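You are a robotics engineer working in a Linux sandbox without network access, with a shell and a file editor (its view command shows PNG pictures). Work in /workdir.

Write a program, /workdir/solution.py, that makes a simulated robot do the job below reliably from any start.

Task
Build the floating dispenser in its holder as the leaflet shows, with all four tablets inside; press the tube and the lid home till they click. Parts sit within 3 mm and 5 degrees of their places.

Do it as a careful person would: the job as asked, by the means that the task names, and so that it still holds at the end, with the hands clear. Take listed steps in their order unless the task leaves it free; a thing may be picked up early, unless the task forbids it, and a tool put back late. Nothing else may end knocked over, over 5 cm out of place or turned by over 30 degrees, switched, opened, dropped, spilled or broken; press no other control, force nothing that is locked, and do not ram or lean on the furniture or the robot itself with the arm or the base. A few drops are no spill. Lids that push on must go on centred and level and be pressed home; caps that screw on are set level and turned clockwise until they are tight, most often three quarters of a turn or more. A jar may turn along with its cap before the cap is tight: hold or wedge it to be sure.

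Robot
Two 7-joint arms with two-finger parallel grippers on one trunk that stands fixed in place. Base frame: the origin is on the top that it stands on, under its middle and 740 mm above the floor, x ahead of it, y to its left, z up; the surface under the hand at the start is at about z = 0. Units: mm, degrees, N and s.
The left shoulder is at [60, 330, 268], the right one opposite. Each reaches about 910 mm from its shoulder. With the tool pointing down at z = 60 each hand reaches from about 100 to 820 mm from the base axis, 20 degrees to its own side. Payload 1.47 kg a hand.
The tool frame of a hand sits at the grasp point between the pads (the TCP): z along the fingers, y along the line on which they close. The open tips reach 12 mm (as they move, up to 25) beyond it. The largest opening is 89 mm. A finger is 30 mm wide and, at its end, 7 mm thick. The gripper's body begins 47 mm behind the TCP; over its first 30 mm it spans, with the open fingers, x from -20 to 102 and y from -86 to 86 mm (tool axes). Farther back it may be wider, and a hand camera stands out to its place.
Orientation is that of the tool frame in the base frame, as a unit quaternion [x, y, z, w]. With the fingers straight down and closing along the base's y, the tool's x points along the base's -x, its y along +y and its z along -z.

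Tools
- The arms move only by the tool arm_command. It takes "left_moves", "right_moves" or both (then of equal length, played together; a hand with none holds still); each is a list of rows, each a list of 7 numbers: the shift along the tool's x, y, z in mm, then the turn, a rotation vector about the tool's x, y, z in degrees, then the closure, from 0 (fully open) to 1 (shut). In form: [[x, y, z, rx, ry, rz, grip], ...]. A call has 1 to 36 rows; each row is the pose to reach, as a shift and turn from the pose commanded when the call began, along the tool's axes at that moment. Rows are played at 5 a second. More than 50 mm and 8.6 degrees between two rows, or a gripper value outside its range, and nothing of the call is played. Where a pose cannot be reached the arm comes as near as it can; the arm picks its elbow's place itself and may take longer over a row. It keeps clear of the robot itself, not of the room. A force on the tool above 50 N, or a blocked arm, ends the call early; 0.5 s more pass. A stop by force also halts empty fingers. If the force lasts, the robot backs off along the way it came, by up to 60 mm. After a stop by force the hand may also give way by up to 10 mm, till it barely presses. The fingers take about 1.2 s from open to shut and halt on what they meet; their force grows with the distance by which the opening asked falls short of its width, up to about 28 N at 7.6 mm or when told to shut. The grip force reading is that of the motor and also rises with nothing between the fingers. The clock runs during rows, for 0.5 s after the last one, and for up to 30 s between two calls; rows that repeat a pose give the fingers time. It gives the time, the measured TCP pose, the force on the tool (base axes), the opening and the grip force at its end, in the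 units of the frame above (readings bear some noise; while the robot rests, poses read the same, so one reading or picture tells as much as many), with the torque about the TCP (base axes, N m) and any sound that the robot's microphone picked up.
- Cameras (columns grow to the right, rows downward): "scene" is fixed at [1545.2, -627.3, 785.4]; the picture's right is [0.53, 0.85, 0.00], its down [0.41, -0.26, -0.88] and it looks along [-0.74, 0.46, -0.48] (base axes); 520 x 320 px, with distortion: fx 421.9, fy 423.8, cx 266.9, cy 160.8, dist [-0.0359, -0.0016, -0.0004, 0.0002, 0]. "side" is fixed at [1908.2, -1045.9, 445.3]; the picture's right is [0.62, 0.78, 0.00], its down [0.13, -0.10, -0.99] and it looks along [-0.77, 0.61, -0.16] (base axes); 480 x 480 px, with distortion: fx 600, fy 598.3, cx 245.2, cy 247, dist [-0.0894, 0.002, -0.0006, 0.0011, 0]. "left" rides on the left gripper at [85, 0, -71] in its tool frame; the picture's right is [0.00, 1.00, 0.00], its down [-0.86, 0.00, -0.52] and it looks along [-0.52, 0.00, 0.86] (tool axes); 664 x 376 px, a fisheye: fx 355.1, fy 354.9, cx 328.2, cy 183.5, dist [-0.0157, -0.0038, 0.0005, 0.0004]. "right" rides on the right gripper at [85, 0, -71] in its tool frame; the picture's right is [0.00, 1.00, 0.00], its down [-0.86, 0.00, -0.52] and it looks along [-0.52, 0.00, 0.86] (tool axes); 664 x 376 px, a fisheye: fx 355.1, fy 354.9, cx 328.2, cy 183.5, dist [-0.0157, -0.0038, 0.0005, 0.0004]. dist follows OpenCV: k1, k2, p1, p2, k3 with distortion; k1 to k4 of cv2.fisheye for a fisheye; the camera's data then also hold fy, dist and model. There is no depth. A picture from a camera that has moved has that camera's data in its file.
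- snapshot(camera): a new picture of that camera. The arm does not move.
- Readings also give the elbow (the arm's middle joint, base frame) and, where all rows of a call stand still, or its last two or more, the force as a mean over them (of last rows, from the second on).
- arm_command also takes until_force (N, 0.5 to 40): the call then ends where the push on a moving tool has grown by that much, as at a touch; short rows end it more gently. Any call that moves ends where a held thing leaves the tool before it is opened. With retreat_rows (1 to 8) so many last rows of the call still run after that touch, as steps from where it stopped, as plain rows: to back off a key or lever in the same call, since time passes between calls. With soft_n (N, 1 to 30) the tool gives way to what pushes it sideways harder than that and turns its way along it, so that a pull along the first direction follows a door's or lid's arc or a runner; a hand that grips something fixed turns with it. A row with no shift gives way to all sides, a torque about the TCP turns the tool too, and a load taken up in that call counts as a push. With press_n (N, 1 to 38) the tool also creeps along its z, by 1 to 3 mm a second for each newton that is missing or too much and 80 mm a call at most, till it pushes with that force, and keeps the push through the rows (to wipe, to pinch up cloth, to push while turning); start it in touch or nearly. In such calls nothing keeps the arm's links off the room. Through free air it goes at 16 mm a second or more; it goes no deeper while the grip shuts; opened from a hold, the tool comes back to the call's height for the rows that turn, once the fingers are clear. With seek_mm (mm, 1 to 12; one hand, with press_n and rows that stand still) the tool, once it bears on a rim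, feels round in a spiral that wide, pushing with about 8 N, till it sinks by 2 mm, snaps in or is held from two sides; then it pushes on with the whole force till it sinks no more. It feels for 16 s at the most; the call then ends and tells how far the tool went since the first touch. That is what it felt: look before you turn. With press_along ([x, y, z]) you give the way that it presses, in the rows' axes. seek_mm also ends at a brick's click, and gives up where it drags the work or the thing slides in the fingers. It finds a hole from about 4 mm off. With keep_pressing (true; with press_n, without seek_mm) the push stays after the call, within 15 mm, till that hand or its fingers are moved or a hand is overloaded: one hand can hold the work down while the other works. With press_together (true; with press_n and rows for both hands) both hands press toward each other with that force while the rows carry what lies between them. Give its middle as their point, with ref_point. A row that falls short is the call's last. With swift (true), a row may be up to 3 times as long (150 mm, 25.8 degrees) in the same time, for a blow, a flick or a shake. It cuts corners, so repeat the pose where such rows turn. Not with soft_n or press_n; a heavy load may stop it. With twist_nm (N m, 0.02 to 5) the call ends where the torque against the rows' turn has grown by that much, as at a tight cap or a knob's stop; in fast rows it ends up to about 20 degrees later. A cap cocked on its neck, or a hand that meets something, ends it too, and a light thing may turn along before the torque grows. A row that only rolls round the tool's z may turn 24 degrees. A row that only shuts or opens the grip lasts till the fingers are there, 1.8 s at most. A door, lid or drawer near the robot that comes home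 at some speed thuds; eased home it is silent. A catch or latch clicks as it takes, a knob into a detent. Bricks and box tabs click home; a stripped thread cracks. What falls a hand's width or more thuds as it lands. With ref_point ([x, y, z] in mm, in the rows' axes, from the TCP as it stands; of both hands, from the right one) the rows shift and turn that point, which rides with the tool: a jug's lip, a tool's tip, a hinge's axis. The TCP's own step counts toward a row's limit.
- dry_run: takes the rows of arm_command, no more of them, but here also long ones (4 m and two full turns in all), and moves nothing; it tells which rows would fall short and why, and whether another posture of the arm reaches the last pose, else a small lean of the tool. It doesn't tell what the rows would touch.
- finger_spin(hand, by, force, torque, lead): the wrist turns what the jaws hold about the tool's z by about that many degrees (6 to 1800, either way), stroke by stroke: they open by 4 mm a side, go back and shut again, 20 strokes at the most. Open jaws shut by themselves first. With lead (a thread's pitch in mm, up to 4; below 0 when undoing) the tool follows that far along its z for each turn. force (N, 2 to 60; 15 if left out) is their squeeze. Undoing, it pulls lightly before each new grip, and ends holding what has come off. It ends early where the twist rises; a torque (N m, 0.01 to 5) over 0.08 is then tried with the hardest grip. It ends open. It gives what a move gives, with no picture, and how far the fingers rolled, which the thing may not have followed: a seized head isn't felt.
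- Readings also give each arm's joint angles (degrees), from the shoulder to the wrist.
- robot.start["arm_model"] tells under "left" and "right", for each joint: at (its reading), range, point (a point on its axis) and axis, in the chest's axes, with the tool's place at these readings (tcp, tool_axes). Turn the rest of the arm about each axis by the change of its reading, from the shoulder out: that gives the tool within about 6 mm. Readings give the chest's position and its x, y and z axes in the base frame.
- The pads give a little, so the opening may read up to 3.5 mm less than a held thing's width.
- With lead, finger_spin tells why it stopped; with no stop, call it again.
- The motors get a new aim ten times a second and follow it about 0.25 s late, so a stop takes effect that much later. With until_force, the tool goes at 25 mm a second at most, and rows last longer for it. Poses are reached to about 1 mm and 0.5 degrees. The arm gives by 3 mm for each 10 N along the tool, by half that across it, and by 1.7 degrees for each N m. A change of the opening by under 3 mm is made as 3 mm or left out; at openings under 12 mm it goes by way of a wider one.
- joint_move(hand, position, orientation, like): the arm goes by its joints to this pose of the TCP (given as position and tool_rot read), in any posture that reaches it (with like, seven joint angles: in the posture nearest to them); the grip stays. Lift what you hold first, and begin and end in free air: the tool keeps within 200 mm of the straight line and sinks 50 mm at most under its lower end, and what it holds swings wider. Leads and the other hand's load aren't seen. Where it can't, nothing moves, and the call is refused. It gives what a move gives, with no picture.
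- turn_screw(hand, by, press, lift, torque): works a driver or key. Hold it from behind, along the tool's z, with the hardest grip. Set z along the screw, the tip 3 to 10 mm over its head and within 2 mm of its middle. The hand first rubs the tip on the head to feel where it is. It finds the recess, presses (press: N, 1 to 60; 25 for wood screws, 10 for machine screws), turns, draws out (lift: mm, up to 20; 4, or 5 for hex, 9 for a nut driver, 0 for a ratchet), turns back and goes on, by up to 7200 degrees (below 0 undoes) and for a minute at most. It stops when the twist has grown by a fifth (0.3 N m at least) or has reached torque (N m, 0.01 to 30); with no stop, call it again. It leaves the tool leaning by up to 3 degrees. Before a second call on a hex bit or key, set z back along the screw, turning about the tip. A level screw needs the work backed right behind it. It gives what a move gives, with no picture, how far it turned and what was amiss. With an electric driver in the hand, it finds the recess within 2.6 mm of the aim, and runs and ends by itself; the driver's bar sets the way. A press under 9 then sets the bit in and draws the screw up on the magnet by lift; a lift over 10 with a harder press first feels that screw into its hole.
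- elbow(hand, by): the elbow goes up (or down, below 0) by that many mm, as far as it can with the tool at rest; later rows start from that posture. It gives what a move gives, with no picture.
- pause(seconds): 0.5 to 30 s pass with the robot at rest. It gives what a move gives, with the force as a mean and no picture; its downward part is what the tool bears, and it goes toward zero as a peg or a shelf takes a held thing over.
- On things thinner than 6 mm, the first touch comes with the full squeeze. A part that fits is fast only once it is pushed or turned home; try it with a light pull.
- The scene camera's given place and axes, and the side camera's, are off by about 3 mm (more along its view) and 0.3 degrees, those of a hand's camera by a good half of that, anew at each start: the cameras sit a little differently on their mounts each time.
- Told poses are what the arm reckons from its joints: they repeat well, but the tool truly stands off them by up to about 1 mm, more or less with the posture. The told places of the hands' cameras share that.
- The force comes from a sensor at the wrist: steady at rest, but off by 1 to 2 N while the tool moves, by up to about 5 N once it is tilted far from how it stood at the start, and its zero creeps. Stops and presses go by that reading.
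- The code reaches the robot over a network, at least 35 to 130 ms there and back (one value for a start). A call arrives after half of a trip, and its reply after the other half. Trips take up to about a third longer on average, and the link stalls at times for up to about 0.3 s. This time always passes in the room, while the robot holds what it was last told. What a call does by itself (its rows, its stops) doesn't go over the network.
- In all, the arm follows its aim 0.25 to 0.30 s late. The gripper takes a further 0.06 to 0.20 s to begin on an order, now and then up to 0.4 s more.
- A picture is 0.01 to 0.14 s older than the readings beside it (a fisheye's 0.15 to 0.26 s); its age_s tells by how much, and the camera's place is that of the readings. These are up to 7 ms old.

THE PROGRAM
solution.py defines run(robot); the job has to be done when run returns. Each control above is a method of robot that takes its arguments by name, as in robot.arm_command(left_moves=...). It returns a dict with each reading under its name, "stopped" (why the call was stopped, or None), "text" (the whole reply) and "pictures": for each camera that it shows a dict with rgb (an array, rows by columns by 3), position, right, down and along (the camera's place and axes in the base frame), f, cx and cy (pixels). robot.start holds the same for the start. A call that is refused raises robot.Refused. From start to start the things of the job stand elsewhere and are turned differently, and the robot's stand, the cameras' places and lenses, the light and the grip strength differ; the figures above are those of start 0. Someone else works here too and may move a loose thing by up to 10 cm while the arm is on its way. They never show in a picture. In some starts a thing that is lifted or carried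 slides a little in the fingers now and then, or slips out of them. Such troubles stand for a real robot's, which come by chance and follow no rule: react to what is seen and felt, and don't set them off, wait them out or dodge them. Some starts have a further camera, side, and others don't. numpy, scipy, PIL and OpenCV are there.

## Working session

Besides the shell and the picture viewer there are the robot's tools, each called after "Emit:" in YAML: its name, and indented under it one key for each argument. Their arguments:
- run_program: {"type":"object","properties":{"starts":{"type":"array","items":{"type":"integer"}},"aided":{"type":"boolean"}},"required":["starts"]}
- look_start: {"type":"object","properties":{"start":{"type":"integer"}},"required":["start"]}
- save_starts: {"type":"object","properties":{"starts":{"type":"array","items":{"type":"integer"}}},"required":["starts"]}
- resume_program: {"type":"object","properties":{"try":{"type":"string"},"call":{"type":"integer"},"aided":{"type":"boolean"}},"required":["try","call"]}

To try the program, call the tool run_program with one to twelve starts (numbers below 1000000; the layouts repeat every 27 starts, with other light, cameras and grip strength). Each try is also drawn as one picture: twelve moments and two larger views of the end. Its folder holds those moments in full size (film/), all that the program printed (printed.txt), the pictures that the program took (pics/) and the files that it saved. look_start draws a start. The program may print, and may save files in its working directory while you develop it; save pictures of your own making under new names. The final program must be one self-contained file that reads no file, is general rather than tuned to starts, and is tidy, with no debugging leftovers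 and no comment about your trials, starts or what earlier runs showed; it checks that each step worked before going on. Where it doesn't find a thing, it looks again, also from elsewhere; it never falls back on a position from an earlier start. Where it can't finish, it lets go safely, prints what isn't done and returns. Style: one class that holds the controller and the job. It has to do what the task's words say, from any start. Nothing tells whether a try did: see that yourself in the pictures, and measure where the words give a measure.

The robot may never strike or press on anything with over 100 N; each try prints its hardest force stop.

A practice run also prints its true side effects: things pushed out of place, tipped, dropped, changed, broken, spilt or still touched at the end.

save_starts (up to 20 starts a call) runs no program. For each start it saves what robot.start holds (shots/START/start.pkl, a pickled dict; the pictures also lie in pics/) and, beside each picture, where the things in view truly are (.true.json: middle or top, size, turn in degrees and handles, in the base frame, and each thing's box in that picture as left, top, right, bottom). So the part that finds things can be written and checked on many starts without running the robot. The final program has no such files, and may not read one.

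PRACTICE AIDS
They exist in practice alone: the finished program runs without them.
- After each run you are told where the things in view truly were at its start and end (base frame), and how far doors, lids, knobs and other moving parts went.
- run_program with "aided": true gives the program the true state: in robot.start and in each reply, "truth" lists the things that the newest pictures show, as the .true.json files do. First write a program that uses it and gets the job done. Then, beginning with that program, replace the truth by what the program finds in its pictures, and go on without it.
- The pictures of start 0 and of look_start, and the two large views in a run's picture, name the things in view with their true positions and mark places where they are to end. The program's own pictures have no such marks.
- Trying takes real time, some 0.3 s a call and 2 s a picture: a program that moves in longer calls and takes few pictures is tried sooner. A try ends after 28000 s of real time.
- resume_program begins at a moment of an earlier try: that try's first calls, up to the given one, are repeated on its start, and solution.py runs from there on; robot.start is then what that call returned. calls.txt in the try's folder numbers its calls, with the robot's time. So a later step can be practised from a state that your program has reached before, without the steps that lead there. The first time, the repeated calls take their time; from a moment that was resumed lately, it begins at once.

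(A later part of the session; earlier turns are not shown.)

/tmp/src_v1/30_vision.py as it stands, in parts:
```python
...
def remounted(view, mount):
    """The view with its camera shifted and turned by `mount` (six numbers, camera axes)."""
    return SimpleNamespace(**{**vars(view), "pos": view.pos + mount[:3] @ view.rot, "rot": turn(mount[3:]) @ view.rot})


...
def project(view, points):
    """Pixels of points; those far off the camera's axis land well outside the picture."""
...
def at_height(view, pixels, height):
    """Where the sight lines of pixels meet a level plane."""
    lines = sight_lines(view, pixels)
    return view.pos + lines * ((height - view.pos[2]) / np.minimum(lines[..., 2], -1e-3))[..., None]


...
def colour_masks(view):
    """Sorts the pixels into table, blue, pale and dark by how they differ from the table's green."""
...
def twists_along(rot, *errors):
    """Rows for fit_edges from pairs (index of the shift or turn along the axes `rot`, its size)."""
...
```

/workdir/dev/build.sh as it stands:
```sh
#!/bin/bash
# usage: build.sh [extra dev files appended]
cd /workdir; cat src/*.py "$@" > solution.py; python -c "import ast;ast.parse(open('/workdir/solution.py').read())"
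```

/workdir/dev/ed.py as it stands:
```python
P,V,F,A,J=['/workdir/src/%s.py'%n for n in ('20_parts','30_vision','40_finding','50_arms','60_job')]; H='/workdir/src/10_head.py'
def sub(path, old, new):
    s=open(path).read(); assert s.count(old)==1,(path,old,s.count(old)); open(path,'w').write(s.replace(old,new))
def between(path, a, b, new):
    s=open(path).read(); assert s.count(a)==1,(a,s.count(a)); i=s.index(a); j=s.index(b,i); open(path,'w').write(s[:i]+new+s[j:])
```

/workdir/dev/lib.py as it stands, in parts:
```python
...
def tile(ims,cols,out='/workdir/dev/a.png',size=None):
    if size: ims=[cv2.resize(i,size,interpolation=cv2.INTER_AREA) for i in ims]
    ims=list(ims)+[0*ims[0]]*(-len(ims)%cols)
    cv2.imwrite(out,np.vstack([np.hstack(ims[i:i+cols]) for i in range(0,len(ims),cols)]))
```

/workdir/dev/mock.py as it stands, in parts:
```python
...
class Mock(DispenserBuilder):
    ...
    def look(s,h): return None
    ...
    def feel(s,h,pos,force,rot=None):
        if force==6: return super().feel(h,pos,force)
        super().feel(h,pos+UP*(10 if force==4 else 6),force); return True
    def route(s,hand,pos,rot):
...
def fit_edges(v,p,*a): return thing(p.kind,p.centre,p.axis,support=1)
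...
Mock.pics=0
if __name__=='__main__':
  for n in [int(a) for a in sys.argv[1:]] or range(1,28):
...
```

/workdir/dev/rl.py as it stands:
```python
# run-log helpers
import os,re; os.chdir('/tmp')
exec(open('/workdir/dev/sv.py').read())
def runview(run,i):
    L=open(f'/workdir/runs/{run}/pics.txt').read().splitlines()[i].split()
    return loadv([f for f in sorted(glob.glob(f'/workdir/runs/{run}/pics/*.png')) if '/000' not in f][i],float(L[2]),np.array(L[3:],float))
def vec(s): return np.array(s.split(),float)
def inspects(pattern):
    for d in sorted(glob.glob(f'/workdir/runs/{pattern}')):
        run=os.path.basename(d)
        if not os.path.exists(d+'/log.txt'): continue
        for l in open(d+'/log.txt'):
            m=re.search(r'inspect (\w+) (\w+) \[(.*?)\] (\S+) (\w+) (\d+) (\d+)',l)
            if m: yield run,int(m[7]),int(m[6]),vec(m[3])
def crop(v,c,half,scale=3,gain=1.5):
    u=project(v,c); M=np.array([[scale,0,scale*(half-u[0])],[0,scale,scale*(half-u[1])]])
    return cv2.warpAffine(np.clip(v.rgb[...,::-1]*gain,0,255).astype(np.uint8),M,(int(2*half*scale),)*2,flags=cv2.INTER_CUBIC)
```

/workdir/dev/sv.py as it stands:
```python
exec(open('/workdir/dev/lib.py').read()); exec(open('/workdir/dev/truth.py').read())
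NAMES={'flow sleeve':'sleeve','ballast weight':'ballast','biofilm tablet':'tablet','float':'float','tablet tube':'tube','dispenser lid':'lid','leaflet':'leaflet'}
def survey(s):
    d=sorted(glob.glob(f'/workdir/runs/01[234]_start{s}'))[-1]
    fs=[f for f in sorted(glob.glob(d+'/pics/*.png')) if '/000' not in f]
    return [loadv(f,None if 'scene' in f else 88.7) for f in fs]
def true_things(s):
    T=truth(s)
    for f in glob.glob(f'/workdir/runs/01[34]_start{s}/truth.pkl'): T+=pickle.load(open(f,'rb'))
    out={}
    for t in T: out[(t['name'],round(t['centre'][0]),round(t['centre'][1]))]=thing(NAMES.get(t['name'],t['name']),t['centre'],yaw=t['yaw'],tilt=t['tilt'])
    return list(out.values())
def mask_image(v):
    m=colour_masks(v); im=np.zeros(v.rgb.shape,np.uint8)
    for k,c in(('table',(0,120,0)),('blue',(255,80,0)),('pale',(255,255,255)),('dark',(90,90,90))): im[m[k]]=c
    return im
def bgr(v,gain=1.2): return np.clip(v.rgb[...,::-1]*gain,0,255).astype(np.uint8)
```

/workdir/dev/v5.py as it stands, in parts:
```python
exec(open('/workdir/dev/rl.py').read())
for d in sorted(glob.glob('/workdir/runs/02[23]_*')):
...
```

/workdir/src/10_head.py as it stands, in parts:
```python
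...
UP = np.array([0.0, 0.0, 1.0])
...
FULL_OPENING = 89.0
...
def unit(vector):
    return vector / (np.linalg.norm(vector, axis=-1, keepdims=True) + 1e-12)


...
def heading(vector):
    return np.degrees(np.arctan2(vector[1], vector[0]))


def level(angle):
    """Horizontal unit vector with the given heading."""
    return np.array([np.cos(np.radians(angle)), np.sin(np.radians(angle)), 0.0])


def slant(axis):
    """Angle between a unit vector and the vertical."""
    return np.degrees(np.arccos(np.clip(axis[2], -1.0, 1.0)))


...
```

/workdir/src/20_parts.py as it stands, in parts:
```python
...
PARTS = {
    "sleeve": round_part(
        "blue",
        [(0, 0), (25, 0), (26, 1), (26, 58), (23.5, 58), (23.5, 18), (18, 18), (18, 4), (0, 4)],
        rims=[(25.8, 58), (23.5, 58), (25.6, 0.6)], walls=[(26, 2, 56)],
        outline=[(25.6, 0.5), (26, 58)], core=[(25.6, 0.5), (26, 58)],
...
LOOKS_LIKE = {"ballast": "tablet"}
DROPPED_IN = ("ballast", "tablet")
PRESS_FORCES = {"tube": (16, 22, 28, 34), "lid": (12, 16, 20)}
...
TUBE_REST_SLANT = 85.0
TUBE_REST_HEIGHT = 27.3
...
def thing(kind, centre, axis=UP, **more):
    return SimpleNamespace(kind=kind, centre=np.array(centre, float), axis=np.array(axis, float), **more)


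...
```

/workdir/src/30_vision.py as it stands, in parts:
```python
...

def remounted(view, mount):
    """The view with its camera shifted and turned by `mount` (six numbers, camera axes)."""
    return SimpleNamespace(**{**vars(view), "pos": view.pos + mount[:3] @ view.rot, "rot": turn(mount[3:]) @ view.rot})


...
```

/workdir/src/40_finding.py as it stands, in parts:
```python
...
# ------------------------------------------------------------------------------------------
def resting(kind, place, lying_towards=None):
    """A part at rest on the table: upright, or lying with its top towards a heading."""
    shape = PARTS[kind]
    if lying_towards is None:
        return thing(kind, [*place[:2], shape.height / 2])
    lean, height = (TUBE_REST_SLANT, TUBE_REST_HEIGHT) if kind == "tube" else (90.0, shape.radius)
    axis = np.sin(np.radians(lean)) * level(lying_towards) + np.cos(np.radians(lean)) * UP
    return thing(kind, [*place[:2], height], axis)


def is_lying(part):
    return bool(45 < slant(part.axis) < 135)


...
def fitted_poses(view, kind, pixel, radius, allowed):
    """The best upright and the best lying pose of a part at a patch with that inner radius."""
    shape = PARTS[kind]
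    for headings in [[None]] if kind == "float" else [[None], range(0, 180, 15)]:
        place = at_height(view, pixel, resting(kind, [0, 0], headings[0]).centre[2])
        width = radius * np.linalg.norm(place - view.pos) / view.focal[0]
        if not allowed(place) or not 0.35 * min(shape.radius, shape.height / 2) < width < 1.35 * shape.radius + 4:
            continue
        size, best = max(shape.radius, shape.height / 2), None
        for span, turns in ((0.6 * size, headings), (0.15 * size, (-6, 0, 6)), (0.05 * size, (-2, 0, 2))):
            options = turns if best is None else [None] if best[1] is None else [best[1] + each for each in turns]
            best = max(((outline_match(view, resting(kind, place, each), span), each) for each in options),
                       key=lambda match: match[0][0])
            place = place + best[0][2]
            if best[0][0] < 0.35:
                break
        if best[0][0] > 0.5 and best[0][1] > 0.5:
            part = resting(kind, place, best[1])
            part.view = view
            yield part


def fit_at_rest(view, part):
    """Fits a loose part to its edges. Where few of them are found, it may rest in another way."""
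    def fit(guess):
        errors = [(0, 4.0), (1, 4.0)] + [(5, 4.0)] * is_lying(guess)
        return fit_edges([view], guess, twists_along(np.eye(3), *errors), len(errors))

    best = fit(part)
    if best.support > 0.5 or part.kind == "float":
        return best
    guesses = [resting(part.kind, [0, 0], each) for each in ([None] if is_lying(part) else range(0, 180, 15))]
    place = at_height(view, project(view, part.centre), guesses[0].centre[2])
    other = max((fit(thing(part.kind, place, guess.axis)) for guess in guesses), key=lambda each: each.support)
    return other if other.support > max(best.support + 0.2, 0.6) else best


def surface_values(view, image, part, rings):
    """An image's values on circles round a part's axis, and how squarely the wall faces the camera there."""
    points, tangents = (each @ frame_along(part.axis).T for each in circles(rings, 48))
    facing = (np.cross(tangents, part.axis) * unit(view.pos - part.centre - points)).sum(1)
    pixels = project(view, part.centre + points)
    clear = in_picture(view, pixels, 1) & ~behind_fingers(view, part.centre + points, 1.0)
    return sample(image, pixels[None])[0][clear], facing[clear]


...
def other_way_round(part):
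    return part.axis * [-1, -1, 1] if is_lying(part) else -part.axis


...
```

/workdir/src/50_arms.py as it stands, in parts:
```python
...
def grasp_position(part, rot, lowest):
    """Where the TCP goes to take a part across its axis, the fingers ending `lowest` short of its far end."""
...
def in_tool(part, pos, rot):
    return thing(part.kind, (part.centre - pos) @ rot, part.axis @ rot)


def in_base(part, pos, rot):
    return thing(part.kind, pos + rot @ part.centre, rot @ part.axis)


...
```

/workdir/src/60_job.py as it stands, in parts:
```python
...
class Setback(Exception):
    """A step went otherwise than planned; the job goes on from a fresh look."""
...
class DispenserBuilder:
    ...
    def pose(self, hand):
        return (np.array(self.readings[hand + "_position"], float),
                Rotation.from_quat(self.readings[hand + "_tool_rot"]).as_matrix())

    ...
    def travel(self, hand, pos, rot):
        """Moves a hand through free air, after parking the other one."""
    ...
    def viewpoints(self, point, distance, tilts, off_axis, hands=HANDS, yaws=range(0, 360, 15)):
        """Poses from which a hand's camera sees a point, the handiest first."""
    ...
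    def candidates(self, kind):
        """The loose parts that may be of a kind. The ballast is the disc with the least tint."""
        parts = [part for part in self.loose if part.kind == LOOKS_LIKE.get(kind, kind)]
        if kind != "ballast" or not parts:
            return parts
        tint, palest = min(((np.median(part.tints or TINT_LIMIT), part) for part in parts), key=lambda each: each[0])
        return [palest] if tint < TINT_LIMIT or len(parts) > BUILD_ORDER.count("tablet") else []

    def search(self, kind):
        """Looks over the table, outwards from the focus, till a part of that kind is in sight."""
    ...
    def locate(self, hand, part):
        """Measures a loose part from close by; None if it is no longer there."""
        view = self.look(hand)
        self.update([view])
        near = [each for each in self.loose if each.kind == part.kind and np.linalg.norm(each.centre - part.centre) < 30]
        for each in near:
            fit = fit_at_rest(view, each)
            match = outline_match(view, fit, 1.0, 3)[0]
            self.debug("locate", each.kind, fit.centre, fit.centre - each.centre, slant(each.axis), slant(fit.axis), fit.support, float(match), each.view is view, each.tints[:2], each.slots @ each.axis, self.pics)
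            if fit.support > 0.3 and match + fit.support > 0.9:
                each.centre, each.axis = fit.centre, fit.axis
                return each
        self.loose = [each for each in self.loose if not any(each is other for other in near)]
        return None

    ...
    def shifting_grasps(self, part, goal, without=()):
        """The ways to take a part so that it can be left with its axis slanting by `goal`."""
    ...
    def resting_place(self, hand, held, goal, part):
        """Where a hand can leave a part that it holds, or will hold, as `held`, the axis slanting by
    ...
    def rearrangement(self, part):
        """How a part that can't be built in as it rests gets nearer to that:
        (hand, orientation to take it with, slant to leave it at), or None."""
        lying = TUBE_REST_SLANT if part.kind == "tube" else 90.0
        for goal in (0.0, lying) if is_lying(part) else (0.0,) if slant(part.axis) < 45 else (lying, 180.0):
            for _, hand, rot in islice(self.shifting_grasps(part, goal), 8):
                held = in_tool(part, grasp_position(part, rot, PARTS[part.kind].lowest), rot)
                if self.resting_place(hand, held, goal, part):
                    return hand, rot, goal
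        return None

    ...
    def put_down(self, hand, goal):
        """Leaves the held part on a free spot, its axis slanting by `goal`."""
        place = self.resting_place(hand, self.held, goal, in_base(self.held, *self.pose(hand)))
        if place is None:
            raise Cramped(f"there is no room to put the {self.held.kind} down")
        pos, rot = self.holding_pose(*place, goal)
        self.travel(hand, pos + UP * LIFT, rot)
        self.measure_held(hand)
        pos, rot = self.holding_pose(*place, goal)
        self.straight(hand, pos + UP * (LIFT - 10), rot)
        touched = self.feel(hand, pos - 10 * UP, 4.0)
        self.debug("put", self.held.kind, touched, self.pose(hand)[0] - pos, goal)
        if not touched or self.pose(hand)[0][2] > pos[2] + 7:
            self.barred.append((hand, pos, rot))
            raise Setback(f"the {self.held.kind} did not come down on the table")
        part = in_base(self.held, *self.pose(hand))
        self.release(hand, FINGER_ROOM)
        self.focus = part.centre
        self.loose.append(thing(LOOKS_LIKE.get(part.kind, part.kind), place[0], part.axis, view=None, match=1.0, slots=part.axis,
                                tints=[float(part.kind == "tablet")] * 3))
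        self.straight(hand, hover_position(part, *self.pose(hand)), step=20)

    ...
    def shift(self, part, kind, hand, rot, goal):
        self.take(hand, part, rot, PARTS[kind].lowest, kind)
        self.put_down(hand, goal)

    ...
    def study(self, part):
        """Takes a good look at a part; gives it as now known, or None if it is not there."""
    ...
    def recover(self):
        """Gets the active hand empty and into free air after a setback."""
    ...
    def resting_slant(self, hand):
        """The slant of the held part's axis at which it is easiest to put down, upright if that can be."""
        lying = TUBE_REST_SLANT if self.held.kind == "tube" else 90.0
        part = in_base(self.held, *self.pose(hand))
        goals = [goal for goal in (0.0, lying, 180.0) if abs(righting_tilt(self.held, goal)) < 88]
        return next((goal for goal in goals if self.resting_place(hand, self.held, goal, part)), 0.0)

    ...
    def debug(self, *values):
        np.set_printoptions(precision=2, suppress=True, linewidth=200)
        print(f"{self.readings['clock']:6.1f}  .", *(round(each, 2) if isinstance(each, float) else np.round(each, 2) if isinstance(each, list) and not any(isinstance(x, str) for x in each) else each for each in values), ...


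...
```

View /workdir/dev/a.png

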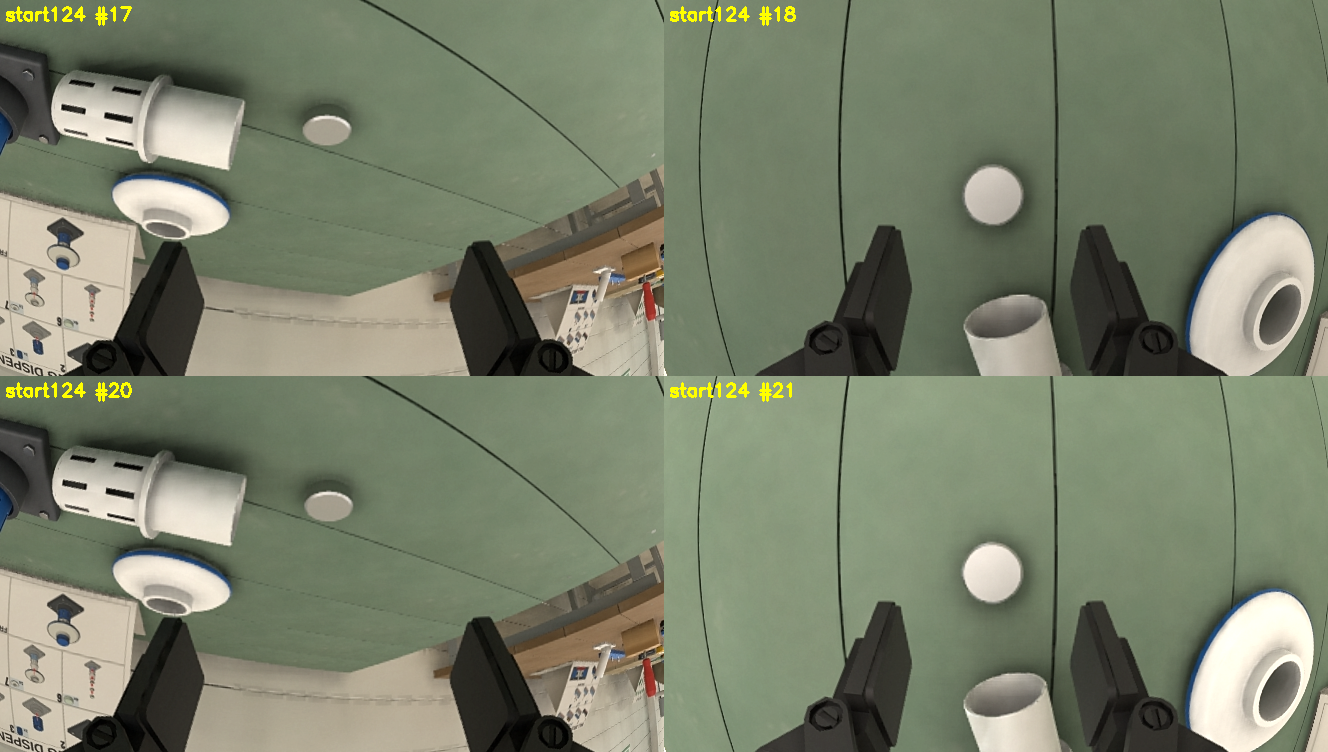

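```bash
cd /workdir && cat > /tmp/e4.py <<'EOF'
exec(open('/workdir/dev/ed.py').read())
between(F,'def fit_at_rest(','def surface_values(','''def fit_at_rest(view, part):
    """Fits a loose part to its edges. Where few of them are found, it may rest in another way."""
    def best_fit(axes, lying):
        errors = [(0, 4.0), (1, 4.0)] + [(5, 4.0)] * lying
        guesses = [thing(kind, at_height(view, project(view, part.centre), rest_height(kind, lying)), axis)
                   for kind in PARTS if LOOKS_LIKE.get(kind, kind) == part.kind for axis in axes]
        return max((fit_edges([view], guess, twists_along(np.eye(3), *errors), len(errors)) for guess in guesses),
                   key=lambda each: each.support)

    best = best_fit([part.axis], is_lying(part))
    if best.support > 0.5 or part.kind == "float":
        return best
    headings = [None] if is_lying(part) else range(0, 180, 15)
    other = best_fit([resting(part.kind, part.centre, each).axis for each in headings], not is_lying(part))
    return other if other.support > max(best.support + 0.2, 0.6) else best


''')
between(F,'def resting(kind','def is_lying(','''def rest_height(kind, lying):
    """How high the middle of a part is when it rests on the table."""
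    if lying:
        return TUBE_REST_HEIGHT if kind == "tube" else PARTS[kind].radius
    return PARTS[kind].height / 2


def lying_slant(kind):
    return TUBE_REST_SLANT if kind == "tube" else 90.0


def resting(kind, place, lying_towards=None):
    """A part at rest on the table: upright, or lying with its top towards a heading."""
    if lying_towards is None:
        return thing(kind, [*place[:2], rest_height(kind, False)])
    lean = np.radians(lying_slant(kind))
    return thing(kind, [*place[:2], rest_height(kind, True)], np.sin(lean) * level(lying_towards) + np.cos(lean) * UP)


''')
sub(F,'at_height(view, pixel, resting(kind, [0, 0], headings[0]).centre[2])','at_height(view, pixel, rest_height(kind, headings[0] is not None))')
sub(J,'''        lying = TUBE_REST_SLANT if part.kind == "tube" else 90.0
''','''        lying = lying_slant(part.kind)
''')
sub(J,'''        lying = TUBE_REST_SLANT if self.held.kind == "tube" else 90.0
        part = in_base(self.held, *self.pose(hand))
        goals = [goal for goal in (0.0, lying, 180.0) if''','''        part = in_base(self.held, *self.pose(hand))
        goals = [goal for goal in (0.0, lying_slant(part.kind), 180.0) if''')
sub(J,'''            if fit.support > 0.3 and match + fit.support > 0.9:''','''            if match + fit.support > 0.9:''')
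sub(J,'''        target = thing(kind, [*seen.centre[:2], shape.radius if is_lying(seen) else shape.height / 2], seen.axis) \\
            if kind == "ballast" else seen
''','''        target = thing(kind, [*seen.centre[:2], rest_height(kind, is_lying(seen))], seen.axis)
''')
sub(J,'''        touched = self.feel(hand, pos - 10 * UP, 4.0)''','''        touched = self.feel(hand, pos - 12 * UP, 4.0)''')
sub(J,'''self.pose(hand)[0][2] > pos[2] + 7:''','''self.pose(hand)[0][2] > pos[2] + 10:''')
sub(V,'''def remounted(''','''def remounted(''')
EOF
python /tmp/e4.py; sed -i 's/UP\*(10 if force==4 else 6)/UP*(12 if force==4 else 6)/' dev/mock.py
cat > dev/flip.py <<'EOF'


class Flipper(DispenserBuilder):
    def turn_to(self, kind, goals):
        part = self.candidates(kind)[0]
        for goal in goals:
            part = self.study(part) or part
            if goal == 180 and slant(part.axis) > 45 and hasattr(self, "true_axis") and part.axis @ self.true_axis < 0:
                part.axis = other_way_round(part)
            for _, hand, rot in islice(self.shifting_grasps(part, goal), 8):
                held = in_tool(part, grasp_position(part, rot, PARTS[part.kind].lowest), rot)
                if self.resting_place(hand, held, goal, part):
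                    break
            else:
                raise Setback("no flip")
            self.shift(part, kind, hand, rot, goal)
            part = self.loose[-1]
            self.true_axis = part.axis.copy()
            self.debug("flipped", kind, goal, part.centre, part.axis)
            if PHOTOS:
                self.photos(part)
        return part

    def photos(self, part):
        rng = np.random.default_rng(1)
        for k in range(PHOTOS):
            yaws = [(y + 120 * k) % 360 for y in (0, 15, 30, 45)]
            for hand, pos, rot in self.viewpoints(part.centre, (170, 250, 350)[k % 3], (0, 15, -15), 22, [self.active], yaws):
                self.opening[hand] = FULL_OPENING
                self.travel(hand, pos, rot)
                self.look(hand)
                self.debug("photo", part.kind, part.centre, part.axis, self.pics)
                break

    def locate(self, hand, part):
        seen = super().locate(hand, part)
        if seen is not None and self.flipping and seen.axis @ part.axis < -0.9:
            seen.axis = other_way_round(seen)
        return seen

    def survey(self):
        super().survey()
        self.flipping = True
        for kind, goals in FLIPS:
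            try:
                self.turn_to(kind, goals)
            except Setback as e:
                print("flip failed", kind, e)
                self.setbacks = 1
                self.recover()
                self.setbacks = 0
        self.flipping = False
        for part in self.loose:
            if part.kind != "tube" or not is_lying(part):
                part.slots = np.zeros(3)
        if PHOTOS:
            raise Setback("photos done")
        self.loose = []


def run(robot):
    Flipper(robot).run()
EOF
cat > /tmp/cfg.py <<'EOF'


FLIPS, PHOTOS = [("lid", (90, 180)), ("sleeve", (90, 180))], 3
EOF
bash dev/build.sh /tmp/cfg.py dev/flip.py
```

```text
(no output)
```

Emit:
run_program:
  starts: [127,130,125]

```text
start 127: the program ran to its end; ended at 108 s after 64 calls; force stops 0; side effects: none; picture: runs/024_start127/film.png
truly, at the start (base frame, mm): flow sleeve middle [602.0, -115.0, 29.0], turned -101.0 degrees; ballast weight middle [368.0, -92.0, 7.0], turned -141.0 degrees; biofilm tablet middle [478.0, 173.0, 8.0], turned 157.0 degrees; biofilm tablet middle [666.0, -37.0, 8.0], turned -145.0 degrees; biofilm tablet middle [726.0, -180.0, 8.0], turned -49.0 degrees; biofilm tablet middle [602.0, -44.0, 8.0], turned 178.0 degrees; float middle [202.0, -63.0, 19.0], turned 35.0 degrees; tablet tube middle [283.0, 110.0, 27.0], turned 85.0 degrees; dispenser lid middle [603.0, 160.0, 9.0], turned -90.0 degrees; leaflet middle [789.0, 316.0, 133.0], turned -1.0 degrees
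truly, at the end (base frame, mm): flow sleeve middle [535.0, -104.0, 29.0], turned -99.0 degrees; ballast weight middle [368.0, -92.0, 7.0], turned -141.0 degrees; biofilm tablet middle [478.0, 173.0, 8.0], turned 157.0 degrees; biofilm tablet middle [666.0, -37.0, 8.0], turned -145.0 degrees; biofilm tablet middle [726.0, -180.0, 8.0], turned -49.0 degrees; biofilm tablet middle [602.0, -44.0, 8.0], turned 178.0 degrees; float middle [202.0, -63.0, 19.0], turned 35.0 degrees; tablet tube middle [283.0, 110.0, 27.0], turned 85.0 degrees; dispenser lid middle [474.0, 299.0, 26.0], turned -30.0 degrees
flip failed lid no flip
flip failed sleeve the sleeve is not where or as it was seen
Stopped: photos done.
Not done: the sleeve is not in; the ballast is not in; the tube is not in; the tablet is not in; the tablet is not in; the tablet is not in; the tablet is not in; the float is not in; the lid is not in.

start 130: the program ran to its end; ended at 154 s after 91 calls; force stops 0; side effects: none; picture: runs/024_start130/film.png
truly, at the start (base frame, mm): flow sleeve middle [504.0, -298.0, 29.0], turned 120.0 degrees; ballast weight middle [272.0, -200.0, 7.0], turned 133.0 degrees; biofilm tablet middle [334.0, -71.0, 8.0], turned -115.0 degrees; biofilm tablet middle [482.0, -57.0, 8.0], turned -74.0 degrees; biofilm tablet middle [548.0, -157.0, 8.0], turned 165.0 degrees; biofilm tablet middle [642.0, -244.0, 8.0], turned -32.0 degrees; float middle [191.0, 208.0, 19.0], turned 11.0 degrees; tablet tube middle [192.0, -78.0, 27.0], turned 59.0 degrees; dispenser lid middle [462.0, -440.0, 9.0], turned 1.0 degrees; leaflet middle [682.0, 12.0, 133.0], turned -55.0 degrees
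truly, at the end (base frame, mm): flow sleeve middle [501.0, -351.0, 26.0], turned 9.0 degrees; ballast weight middle [272.0, -200.0, 7.0], turned 133.0 degrees; biofilm tablet middle [334.0, -71.0, 8.0], turned -115.0 degrees; biofilm tablet middle [482.0, -57.0, 8.0], turned -74.0 degrees; biofilm tablet middle [548.0, -157.0, 8.0], turned 165.0 degrees; biofilm tablet middle [642.0, -244.0, 8.0], turned -32.0 degrees; float middle [191.0, 208.0, 19.0], turned 11.0 degrees; tablet tube middle [192.0, -78.0, 27.0], turned 59.0 degrees; dispenser lid middle [473.0, -473.0, 27.0], turned 31.0 degrees
flip failed lid the lid is not where or as it was seen
flip failed sleeve there is no room to put the sleeve down
Stopped: photos done.
Not done: the sleeve is not in; the ballast is not in; the tube is not in; the tablet is not in; the tablet is not in; the tablet is not in; the tablet is not in; the float is not in; the lid is not in.

start 125: the program ran to its end; ended at 242 s after 140 calls; force stops 0; side effects: none; picture: runs/024_start125/film.png
truly, at the start (base frame, mm): flow sleeve middle [629.0, -6.0, 29.0], turned -115.0 degrees; ballast weight middle [493.0, -167.0, 7.0], turned 121.0 degrees; biofilm tablet middle [686.0, -188.0, 8.0], turned -55.0 degrees; biofilm tablet middle [436.0, -80.0, 8.0], turned -7.0 degrees; biofilm tablet middle [549.0, 14.0, 8.0], turned -81.0 degrees; biofilm tablet middle [547.0, 95.0, 8.0], turned 24.0 degrees; float middle [176.0, 24.0, 19.0], turned -22.0 degrees; tablet tube middle [352.0, 142.0, 27.0], turned 56.0 degrees; dispenser lid middle [485.0, 191.0, 9.0], turned -75.0 degrees; leaflet middle [506.0, 366.0, 133.0], turned 7.0 degrees
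truly, at the end (base frame, mm): 
Stopped: photos done.
Not done: the sleeve is not in; the ballast is not in; the tube is not in; the tablet is not in; the tablet is not in; the tablet is not in; the tablet is not in; the float is not in; the lid is not in.
```

```bash
cd /workdir && for s in 127 130 125; do echo == $s; cut -c1-170 runs/024_start$s/log.txt | grep -v " held \| grip "; done
```

```text
== 127
   7.5 s  holder at [550.  25.], 9 parts in sight
  22.7  . locate lid [604.91 158.82   8.5 ] [-0.43 -0.31  0.  ] 0.0 0.0 0.77 0.9 True [] 0.0 4
  28.0  . locate lid [604.44 161.83   8.5 ] [ 0.04 -0.26  0.  ] 0.0 0.0 0.81 0.94 True [] 0.0 5
  50.0  . put lid True [ 0.34  0.48 -0.66] 90
  53.5  . flipped lid 90 [475.  300.   26.4] [-0.5  -0.87 -0.01]
  67.0  . photo lid [475.  300.   26.4] [-0.5  -0.87 -0.01] 8
  74.0  . photo lid [475.  300.   26.4] [-0.5  -0.87 -0.01] 9
  80.0  . photo lid [475.  300.   26.4] [-0.5  -0.87 -0.01] 10
  84.8  . locate lid [475.38 298.99  26.4 ] [0.12 0.77 0.  ] 90.0 90.0 0.71 0.91 True [0. 0.] 1.0 11
  94.7  . locate sleeve [ 602.52 -115.44   29.  ] [ 0.1  -0.52  0.  ] 0.0 0.0 0.89 0.71 True [] 0.0 12
== 130
  13.6 s  holder at [ 405. -160.], 9 parts in sight
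  29.4  . locate lid [ 459.64 -440.34    8.5 ] [-0.57 -0.12  0.  ] 0.0 0.0 0.58 0.87 True [] 0.0 4
  33.1  . locate lid [ 458.85 -439.35    8.5 ] [-0.26 -0.5   0.  ] 0.0 0.0 0.57 0.91 True [] 0.0 5
  53.9  . put lid True [ 0.01 -0.22 -0.95] 90
  57.0  . flipped lid 90 [ 475.  -475.    26.4] [-0.5   0.87  0.  ]
  66.0  . photo lid [ 475.  -475.    26.4] [-0.5   0.87  0.  ] 8
  68.9  . photo lid [ 475.  -475.    26.4] [-0.5   0.87  0.  ] 9
  73.1  . photo lid [ 475.  -475.    26.4] [-0.5   0.87  0.  ] 10
  74.6  . locate lid [ 474.27 -467.14   26.4 ] [-0.73  7.86  0.  ] 89.82 89.82 0.42 0.33 False [0. 0.] 1.0 11
  81.7  . locate sleeve [ 501.51 -298.37   29.  ] [ 0.11 -0.06  0.  ] 0.0 0.0 0.82 0.72 True [] 0.0 13
  85.6  . locate sleeve [ 500.84 -298.93   29.  ] [-0.09  0.06  0.  ] 0.0 0.0 0.81 0.84 True [] 0.0 14
 104.9  . put sleeve True [-0.52  0.25  3.41] 90
 108.3  . flipped sleeve 90 [ 525. -325.   26.] [0.5  0.86 0.01]
 115.8  . photo sleeve [ 525. -325.   26.] [0.5  0.86 0.01] 17
 118.7  . photo sleeve [ 525. -325.   26.] [0.5  0.86 0.01] 18
 122.7  . photo sleeve [ 525. -325.   26.] [0.5  0.86 0.01] 19
 124.9  . locate sleeve [ 519.82 -323.76   26.  ] [0.4  0.08 0.  ] 90.0 90.0 0.74 0.85 True [0. 0.] 1.0 20
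 128.8  . locate sleeve [ 517.87 -323.96   26.  ] [-0.11  0.05  0.  ] 90.0 90.0 0.72 0.94 True [0. 0.] 1.0 21
 146.0  . put sleeve True [ 0.55  0.06 -0.14] 90.0
== 125
   7.4 s  holder at [445.  25.], 8 parts in sight
  22.6  . locate lid [488.   190.55   8.5 ] [-0.72 -0.33  0.  ] 0.0 0.0 0.88 0.92 True [] 0.0 4
  29.1  . locate lid [487.4  192.41   8.5 ] [-0.5  -0.63  0.  ] 0.0 0.0 0.67 0.95 True [] 0.0 5
  52.6  . put lid True [-0.27 -0.34 -2.03] 90
  56.1  . flipped lid 90 [625.  175.   26.4] [-0.94 -0.34  0.  ]
  66.8  . photo lid [625.  175.   26.4] [-0.94 -0.34  0.  ] 8
  70.7  . photo lid [625.  175.   26.4] [-0.94 -0.34  0.  ] 9
  76.2  . photo lid [625.  175.   26.4] [-0.94 -0.34  0.  ] 10
  77.7  . locate lid [623.66 177.87  26.4 ] [0.48 0.5  0.  ] 90.0 90.0 0.58 0.91 True [0. 0.] 1.0 11
  81.7  . locate lid [622.68 180.59  26.4 ] [0.46 0.34 0.  ] 90.0 90.0 0.48 0.94 True [0. 0.] 1.0 12
 102.8  . put lid True [ 0.48  0.21 -0.46] 180
 106.2  . flipped lid 180 [700.  200.    8.5] [ 0. -0. -1.]
 117.7  . photo lid [700.  200.    8.5] [ 0. -0. -1.] 15
 121.5  . photo lid [700.  200.    8.5] [ 0. -0. -1.] 16
 128.5  . photo lid [700.  200.    8.5] [ 0. -0. -1.] 17
 130.9  . locate sleeve [627.73  -8.16  29.  ] [ 1.29 -2.09  0.  ] 0.0 0.0 0.71 0.59 False [] 0.0 18
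 135.5  . locate sleeve [629.   -10.19  29.  ] [-0.02  1.93  0.  ] 0.0 0.0 0.55 0.79 True [] 0.0 19
 156.1  . put sleeve True [ 0.25 -0.7  -1.11] 90
 159.7  . flipped sleeve 90 [ 600. -100.   26.] [-0.77 -0.64  0.01]
 167.5  . photo sleeve [ 600. -100.   26.] [-0.77 -0.64  0.01] 22
 170.4  . photo sleeve [ 600. -100.   26.] [-0.77 -0.64  0.01] 23
 177.6  . photo sleeve [ 600. -100.   26.] [-0.77 -0.64  0.01] 24
 187.6  . locate sleeve [600.66 -99.07  26.  ] [0.88 1.28 0.  ] 90.0 90.0 0.64 0.86 True [0. 0.] 1.0 25
 194.4  . locate sleeve [600.56 -99.73  26.  ] [0.37 0.72 0.  ] 90.0 90.0 0.57 0.88 True [0. 0.] 1.0 26
 214.9  . put sleeve True [ 0.56  0.25 -2.46] 180
 218.1  . flipped sleeve 180 [ 600. -100.   29.] [ 0.  0. -1.]
 222.5  . photo sleeve [ 600. -100.   29.] [ 0.  0. -1.] 29
 230.6  . photo sleeve [ 600. -100.   29.] [ 0.  0. -1.] 30
 235.6  . photo sleeve [ 600. -100.   29.] [ 0.  0. -1.] 31
```

```bash
cd /workdir && cat > dev/v6.py <<'EOF'
exec(open('/workdir/dev/rl.py').read())
def photos(pattern):
    for d in sorted(glob.glob('/workdir/runs/'+pattern)):
        run=os.path.basename(d)
        for l in open(d+'/log.txt'):
            m=re.search(r'photo (\w+) \[(.*?)\] \[(.*?)\] (\d+)$',l)
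            if m: yield run,int(m[4]),thing(m[1],vec(m[2]),unit(vec(m[3])))
if __name__=='__main__':
    ims=[]
    for run,i,p in photos('024_*'):
        v=runview(run,i); s=v.focal[0]/np.linalg.norm(p.centre-v.pos); im=cv2.resize(crop(v,p.centre,int(55*s),2,1.3),(190,190)); cv2.putText(im,f'{run[-3:]} {i} {slant(p.axis):.0f}',(3,14),0,.45,(0,255,255),1); ims.append(im)
    tile(ims,7)
EOF
python dev/v6.py
```

```text
(no output)
```

View /workdir/dev/a.png

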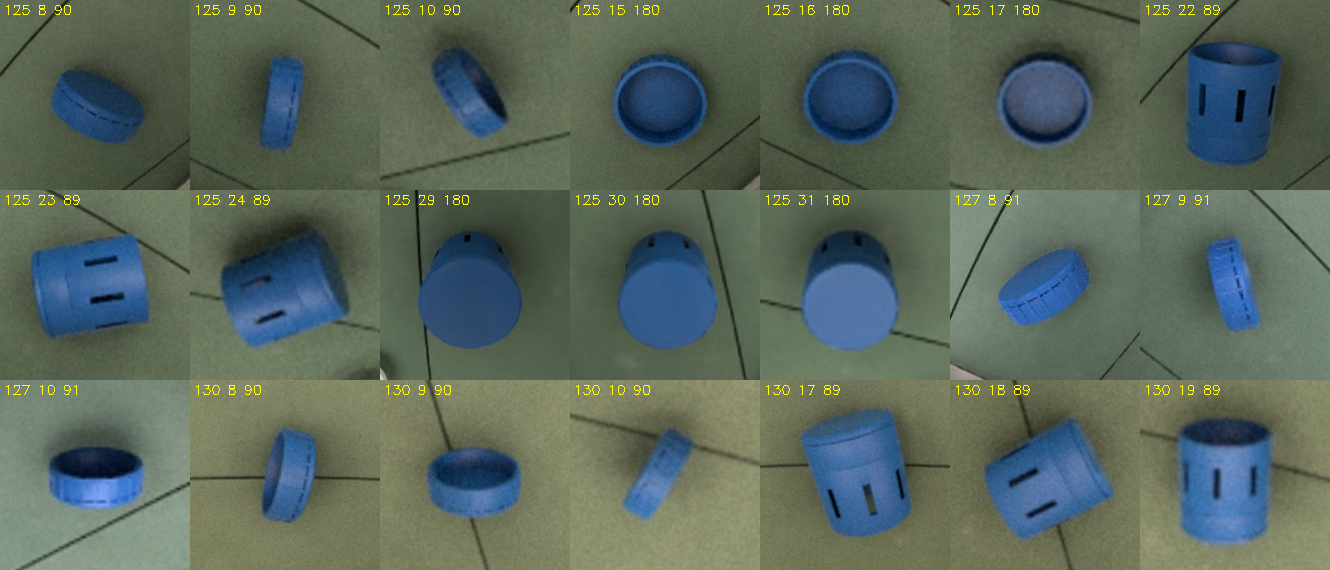

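```bash
cd /workdir && cat > dev/v7.py <<'EOF'
__name__='x'; exec(open('/workdir/dev/v6.py').read())
def measure(v,p):
    f=fit_at_rest(v,thing(p.kind,p.centre)); h=PARTS[p.kind].height/2; f.axis=UP; L=colour_masks(v)['light']
    inner=surface_values(v,L,f,[(r,h) for r in (9,13,17,20.5)])[0]; outer=surface_values(v,L,f,[(r,h) for r in (19,21)])[0]; rim=surface_values(v,L,f,[(24.7,h)])[0]
    if len(inner)<100: return None
    return np.percentile(inner,90)-np.percentile(inner,8), np.median(rim)-np.percentile(outer,15), f.support, (v.pos-f.centre)[2]/np.linalg.norm(v.pos-f.centre)
res={}
for run,i,p in photos('024_*'):
    if slant(p.axis)>135: res.setdefault(p.kind+' inverted',[]).append(measure(runview(run,i),p))
for d in sorted(glob.glob('/workdir/runs/02[234]_*')):
    run=os.path.basename(d)
    for l in open(d+'/log.txt'):
        m=re.search(r'locate (lid|sleeve) \[(.*?)\] \[(.*?)\] (\S+) .* (\d+)$',l)
        if m and float(m[4])<45: res.setdefault(m[1],[]).append(measure(runview(run,int(m[5])),thing(m[1],vec(m[2]))))
np.set_printoptions(precision=2,suppress=True,linewidth=220)
for k,r in res.items():
    print(k,sum(x is None for x in r),'none'); r=np.array([x for x in r if x]); r=r[np.argsort(r[:,0])]; print(r.T)
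EOF
python dev/v7.py
```

```text
lid inverted 0 none
[[0.6  0.72 0.98]
 [0.74 0.85 1.1 ]
 [0.94 0.91 0.58]
 [0.92 0.92 0.92]]
sleeve inverted 0 none
[[ 0.02  0.03  0.11]
 [-0.09 -0.06  0.  ]
 [ 0.49  0.38  0.29]
 [ 0.92  0.93  0.93]]
sleeve 0 none
[[0.6  0.6  0.67 0.69 0.72 0.72 0.73 0.74 0.75 0.77 0.78 0.8  0.8  0.83 0.84 0.85 0.87 0.91 0.91 0.91 0.94 0.94 0.94 0.94 0.96 0.96 0.98 0.98 0.99 0.99 1.01 1.01 1.02 1.02 1.03 1.03 1.05 1.07 1.07 1.1  1.11 1.15 1.19]
 [0.47 1.11 1.41 1.03 0.97 1.26 1.09 1.15 1.18 1.19 1.18 1.25 1.26 1.46 1.48 1.15 1.24 1.34 1.57 1.56 1.33 1.37 1.27 1.33 1.48 1.49 1.57 1.56 1.57 1.4  1.51 1.6  1.52 1.77 1.54 1.48 1.67 1.25 1.62 1.56 1.56 1.73 1.73]
 [0.19 0.76 0.76 0.86 0.8  0.73 0.83 0.73 0.75 0.7  0.56 0.9  0.78 0.83 0.86 0.78 0.82 0.76 0.79 0.76 0.78 0.76 0.7  0.71 0.77 0.72 0.74 0.72 0.83 0.75 0.64 0.75 0.91 0.8  0.8  0.8  0.88 0.71 0.47 0.86 0.81 0.87 0.93]
 [0.68 0.87 0.81 0.87 0.97 0.8  0.93 0.86 0.87 0.87 0.48 0.93 0.88 0.81 0.81 0.93 0.88 0.88 0.76 0.88 0.87 0.86 0.88 0.87 0.63 0.87 0.8  0.87 0.87 0.87 0.87 0.76 0.88 0.87 0.88 0.85 0.87 0.92 0.64 0.88 0.76 0.88 0.88]]
lid 0 none
[[ 0.03  0.04  0.04  0.04  0.04  0.04  0.04  0.04  0.05  0.05  0.05  0.05  0.06  0.06  0.06  0.06  0.07  0.07  0.07  0.07  0.07  0.08  0.08  0.08  0.08  0.08  0.09  0.09  0.1   0.1   0.11  0.11  0.12  0.12  0.14  0.16
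   0.18  0.37]
 [-0.01  0.   -0.01 -0.02 -0.02 -0.02 -0.02 -0.    0.   -0.03 -0.03  0.01  0.01 -0.05 -0.01 -0.   -0.   -0.02 -0.03  0.01 -0.   -0.02  0.04 -0.01  0.02  0.03  0.02 -0.02  0.05  0.04  0.01  0.06  0.03  0.04  0.06  0.09
   0.07  0.19]
 [ 0.52  0.83  0.77  0.86  0.59  0.54  0.69  0.78  0.63  0.63  0.76  0.83  0.86  0.58  0.77  0.5   0.54  0.61  0.58  0.63  0.82  0.51  0.66  0.74  0.55  0.83  0.82  0.47  0.63  0.81  0.89  0.5   0.82  0.83  0.56  0.7
   0.79  0.77]
 [ 0.9   0.89  0.89  0.79  0.89  0.89  0.68  0.69  0.9   0.89  0.8   0.67  0.88  0.94  0.89  0.9   0.89  0.9   0.96  0.89  0.9   1.    0.67  0.93  0.89  0.9   1.    1.    0.89  0.9   0.92  0.9   0.89  0.89  0.9   0.89
   0.89  0.89]]
```

```bash
cd /workdir && cat > /tmp/e5.py <<'EOF'
exec(open('/workdir/dev/ed.py').read())
sub(P,'''DROPPED_IN = ''','''OPEN_END = {"sleeve": 1, "lid": -1}
DROPPED_IN = ''')
sub(F,'''    best = best_fit([part.axis], is_lying(part))
    if best.support > 0.5 or part.kind == "float":
        return best
    headings = [None] if is_lying(part) else range(0, 180, 15)
    other = best_fit([resting(part.kind, part.centre, each).axis for each in headings], not is_lying(part))
    return other if other.support > max(best.support + 0.2, 0.6) else best
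''','''    best = best_fit([part.axis], is_lying(part))
    if best.support < 0.5 and part.kind != "float":
        axes = [UP, -UP] if is_lying(part) else [resting(part.kind, part.centre, each).axis for each in range(0, 180, 15)]
        other = best_fit(axes, not is_lying(part))
        best = other if other.support > max(best.support + 0.2, 0.6) else best
    if part.kind in OPEN_END and not is_lying(best):
        best.axis = cup_axis(view, best)
    return best


def cup_axis(view, cup):
    """The axis of a standing sleeve or lid, by whether a dark inner wall shows within its upper rim."""
    top = PARTS[cup.kind].height / 2
    rim, wall = (surface_values(view, colour_masks(view)["light"], thing(cup.kind, cup.centre), rings)[0]
                 for rings in ([(24.7, top)], [(19, top), (21, top)]))
    if len(wall) < 80:
        return cup.axis
    return UP * OPEN_END[cup.kind] * (1 if np.median(rim) - np.percentile(wall, 15) > 0.38 else -1)
''')
sub(J,'''                each.centre, each.axis = fit.centre, fit.axis
''','''                each.centre, each.axis = fit.centre, fit.axis
                each.slots = fit.axis if each.kind in OPEN_END else each.slots
''')
import re
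for f in (F,J,'/workdir/dev/flip.py'):
    s=open(f).read(); s=re.sub(r'\.slots\b','.pointing',s).replace('slots=part.axis','pointing=part.axis'); open(f,'w').write(s)
EOF
python /tmp/e5.py; grep -n "slots" src/*.py; cat > /tmp/cfg.py <<'EOF'


FLIPS, PHOTOS = [("lid", (90, 180)), ("sleeve", (90,)), ("ballast", (90,))], 0
EOF
bash dev/build.sh /tmp/cfg.py dev/flip.py; grep -h -B3 "slip" runs/0[12]*/log.txt | grep " grip \| slip " | cut -c1-28,110-150 | awk '{print}' | paste - - | cut -c1-150 | head -30
```

```text
src/40_finding.py:282:    """A vector along the tube, away from the end that shows slots; it is longer the plainer that is."""
 149.8  . grip tube 44.5 26.	  72.0  . grip sleeve 51.9 2
  73.8  . slip stopped in rosured one [226.8  18.  133.4] 37.1	 241.0  . grip tablet 35.3 2
 244.1  . slip None [ 388.6 	 312.1  . grip tablet 35.6 2
 313.2  . slip stopped in roured one [ 323.2 -256.5  106. ] 2.2	 328.6  . grip tablet 35.6 2
 331.9  . slip stopped in rosured one [ 395.2 -263.2  167.7] 10.4	  77.5  . grip sleeve 51.2 2
  80.1  . slip stopped in roured one [590.3 152.3 121.7] 38.4	 400.1  . grip lid 52.9 27.2
 401.6  . slip stopped in rosured one [358.7 -12.1 106.2] 20.7	  96.1  . grip sleeve 51.6 2
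  99.0  . slip stopped in rosured one [349.1  74.6 121.2] 18.0	 395.8  . grip float 54.8 27
 397.4  . slip stopped in roured one [530.5 291.5 105.6] 10.7	
```

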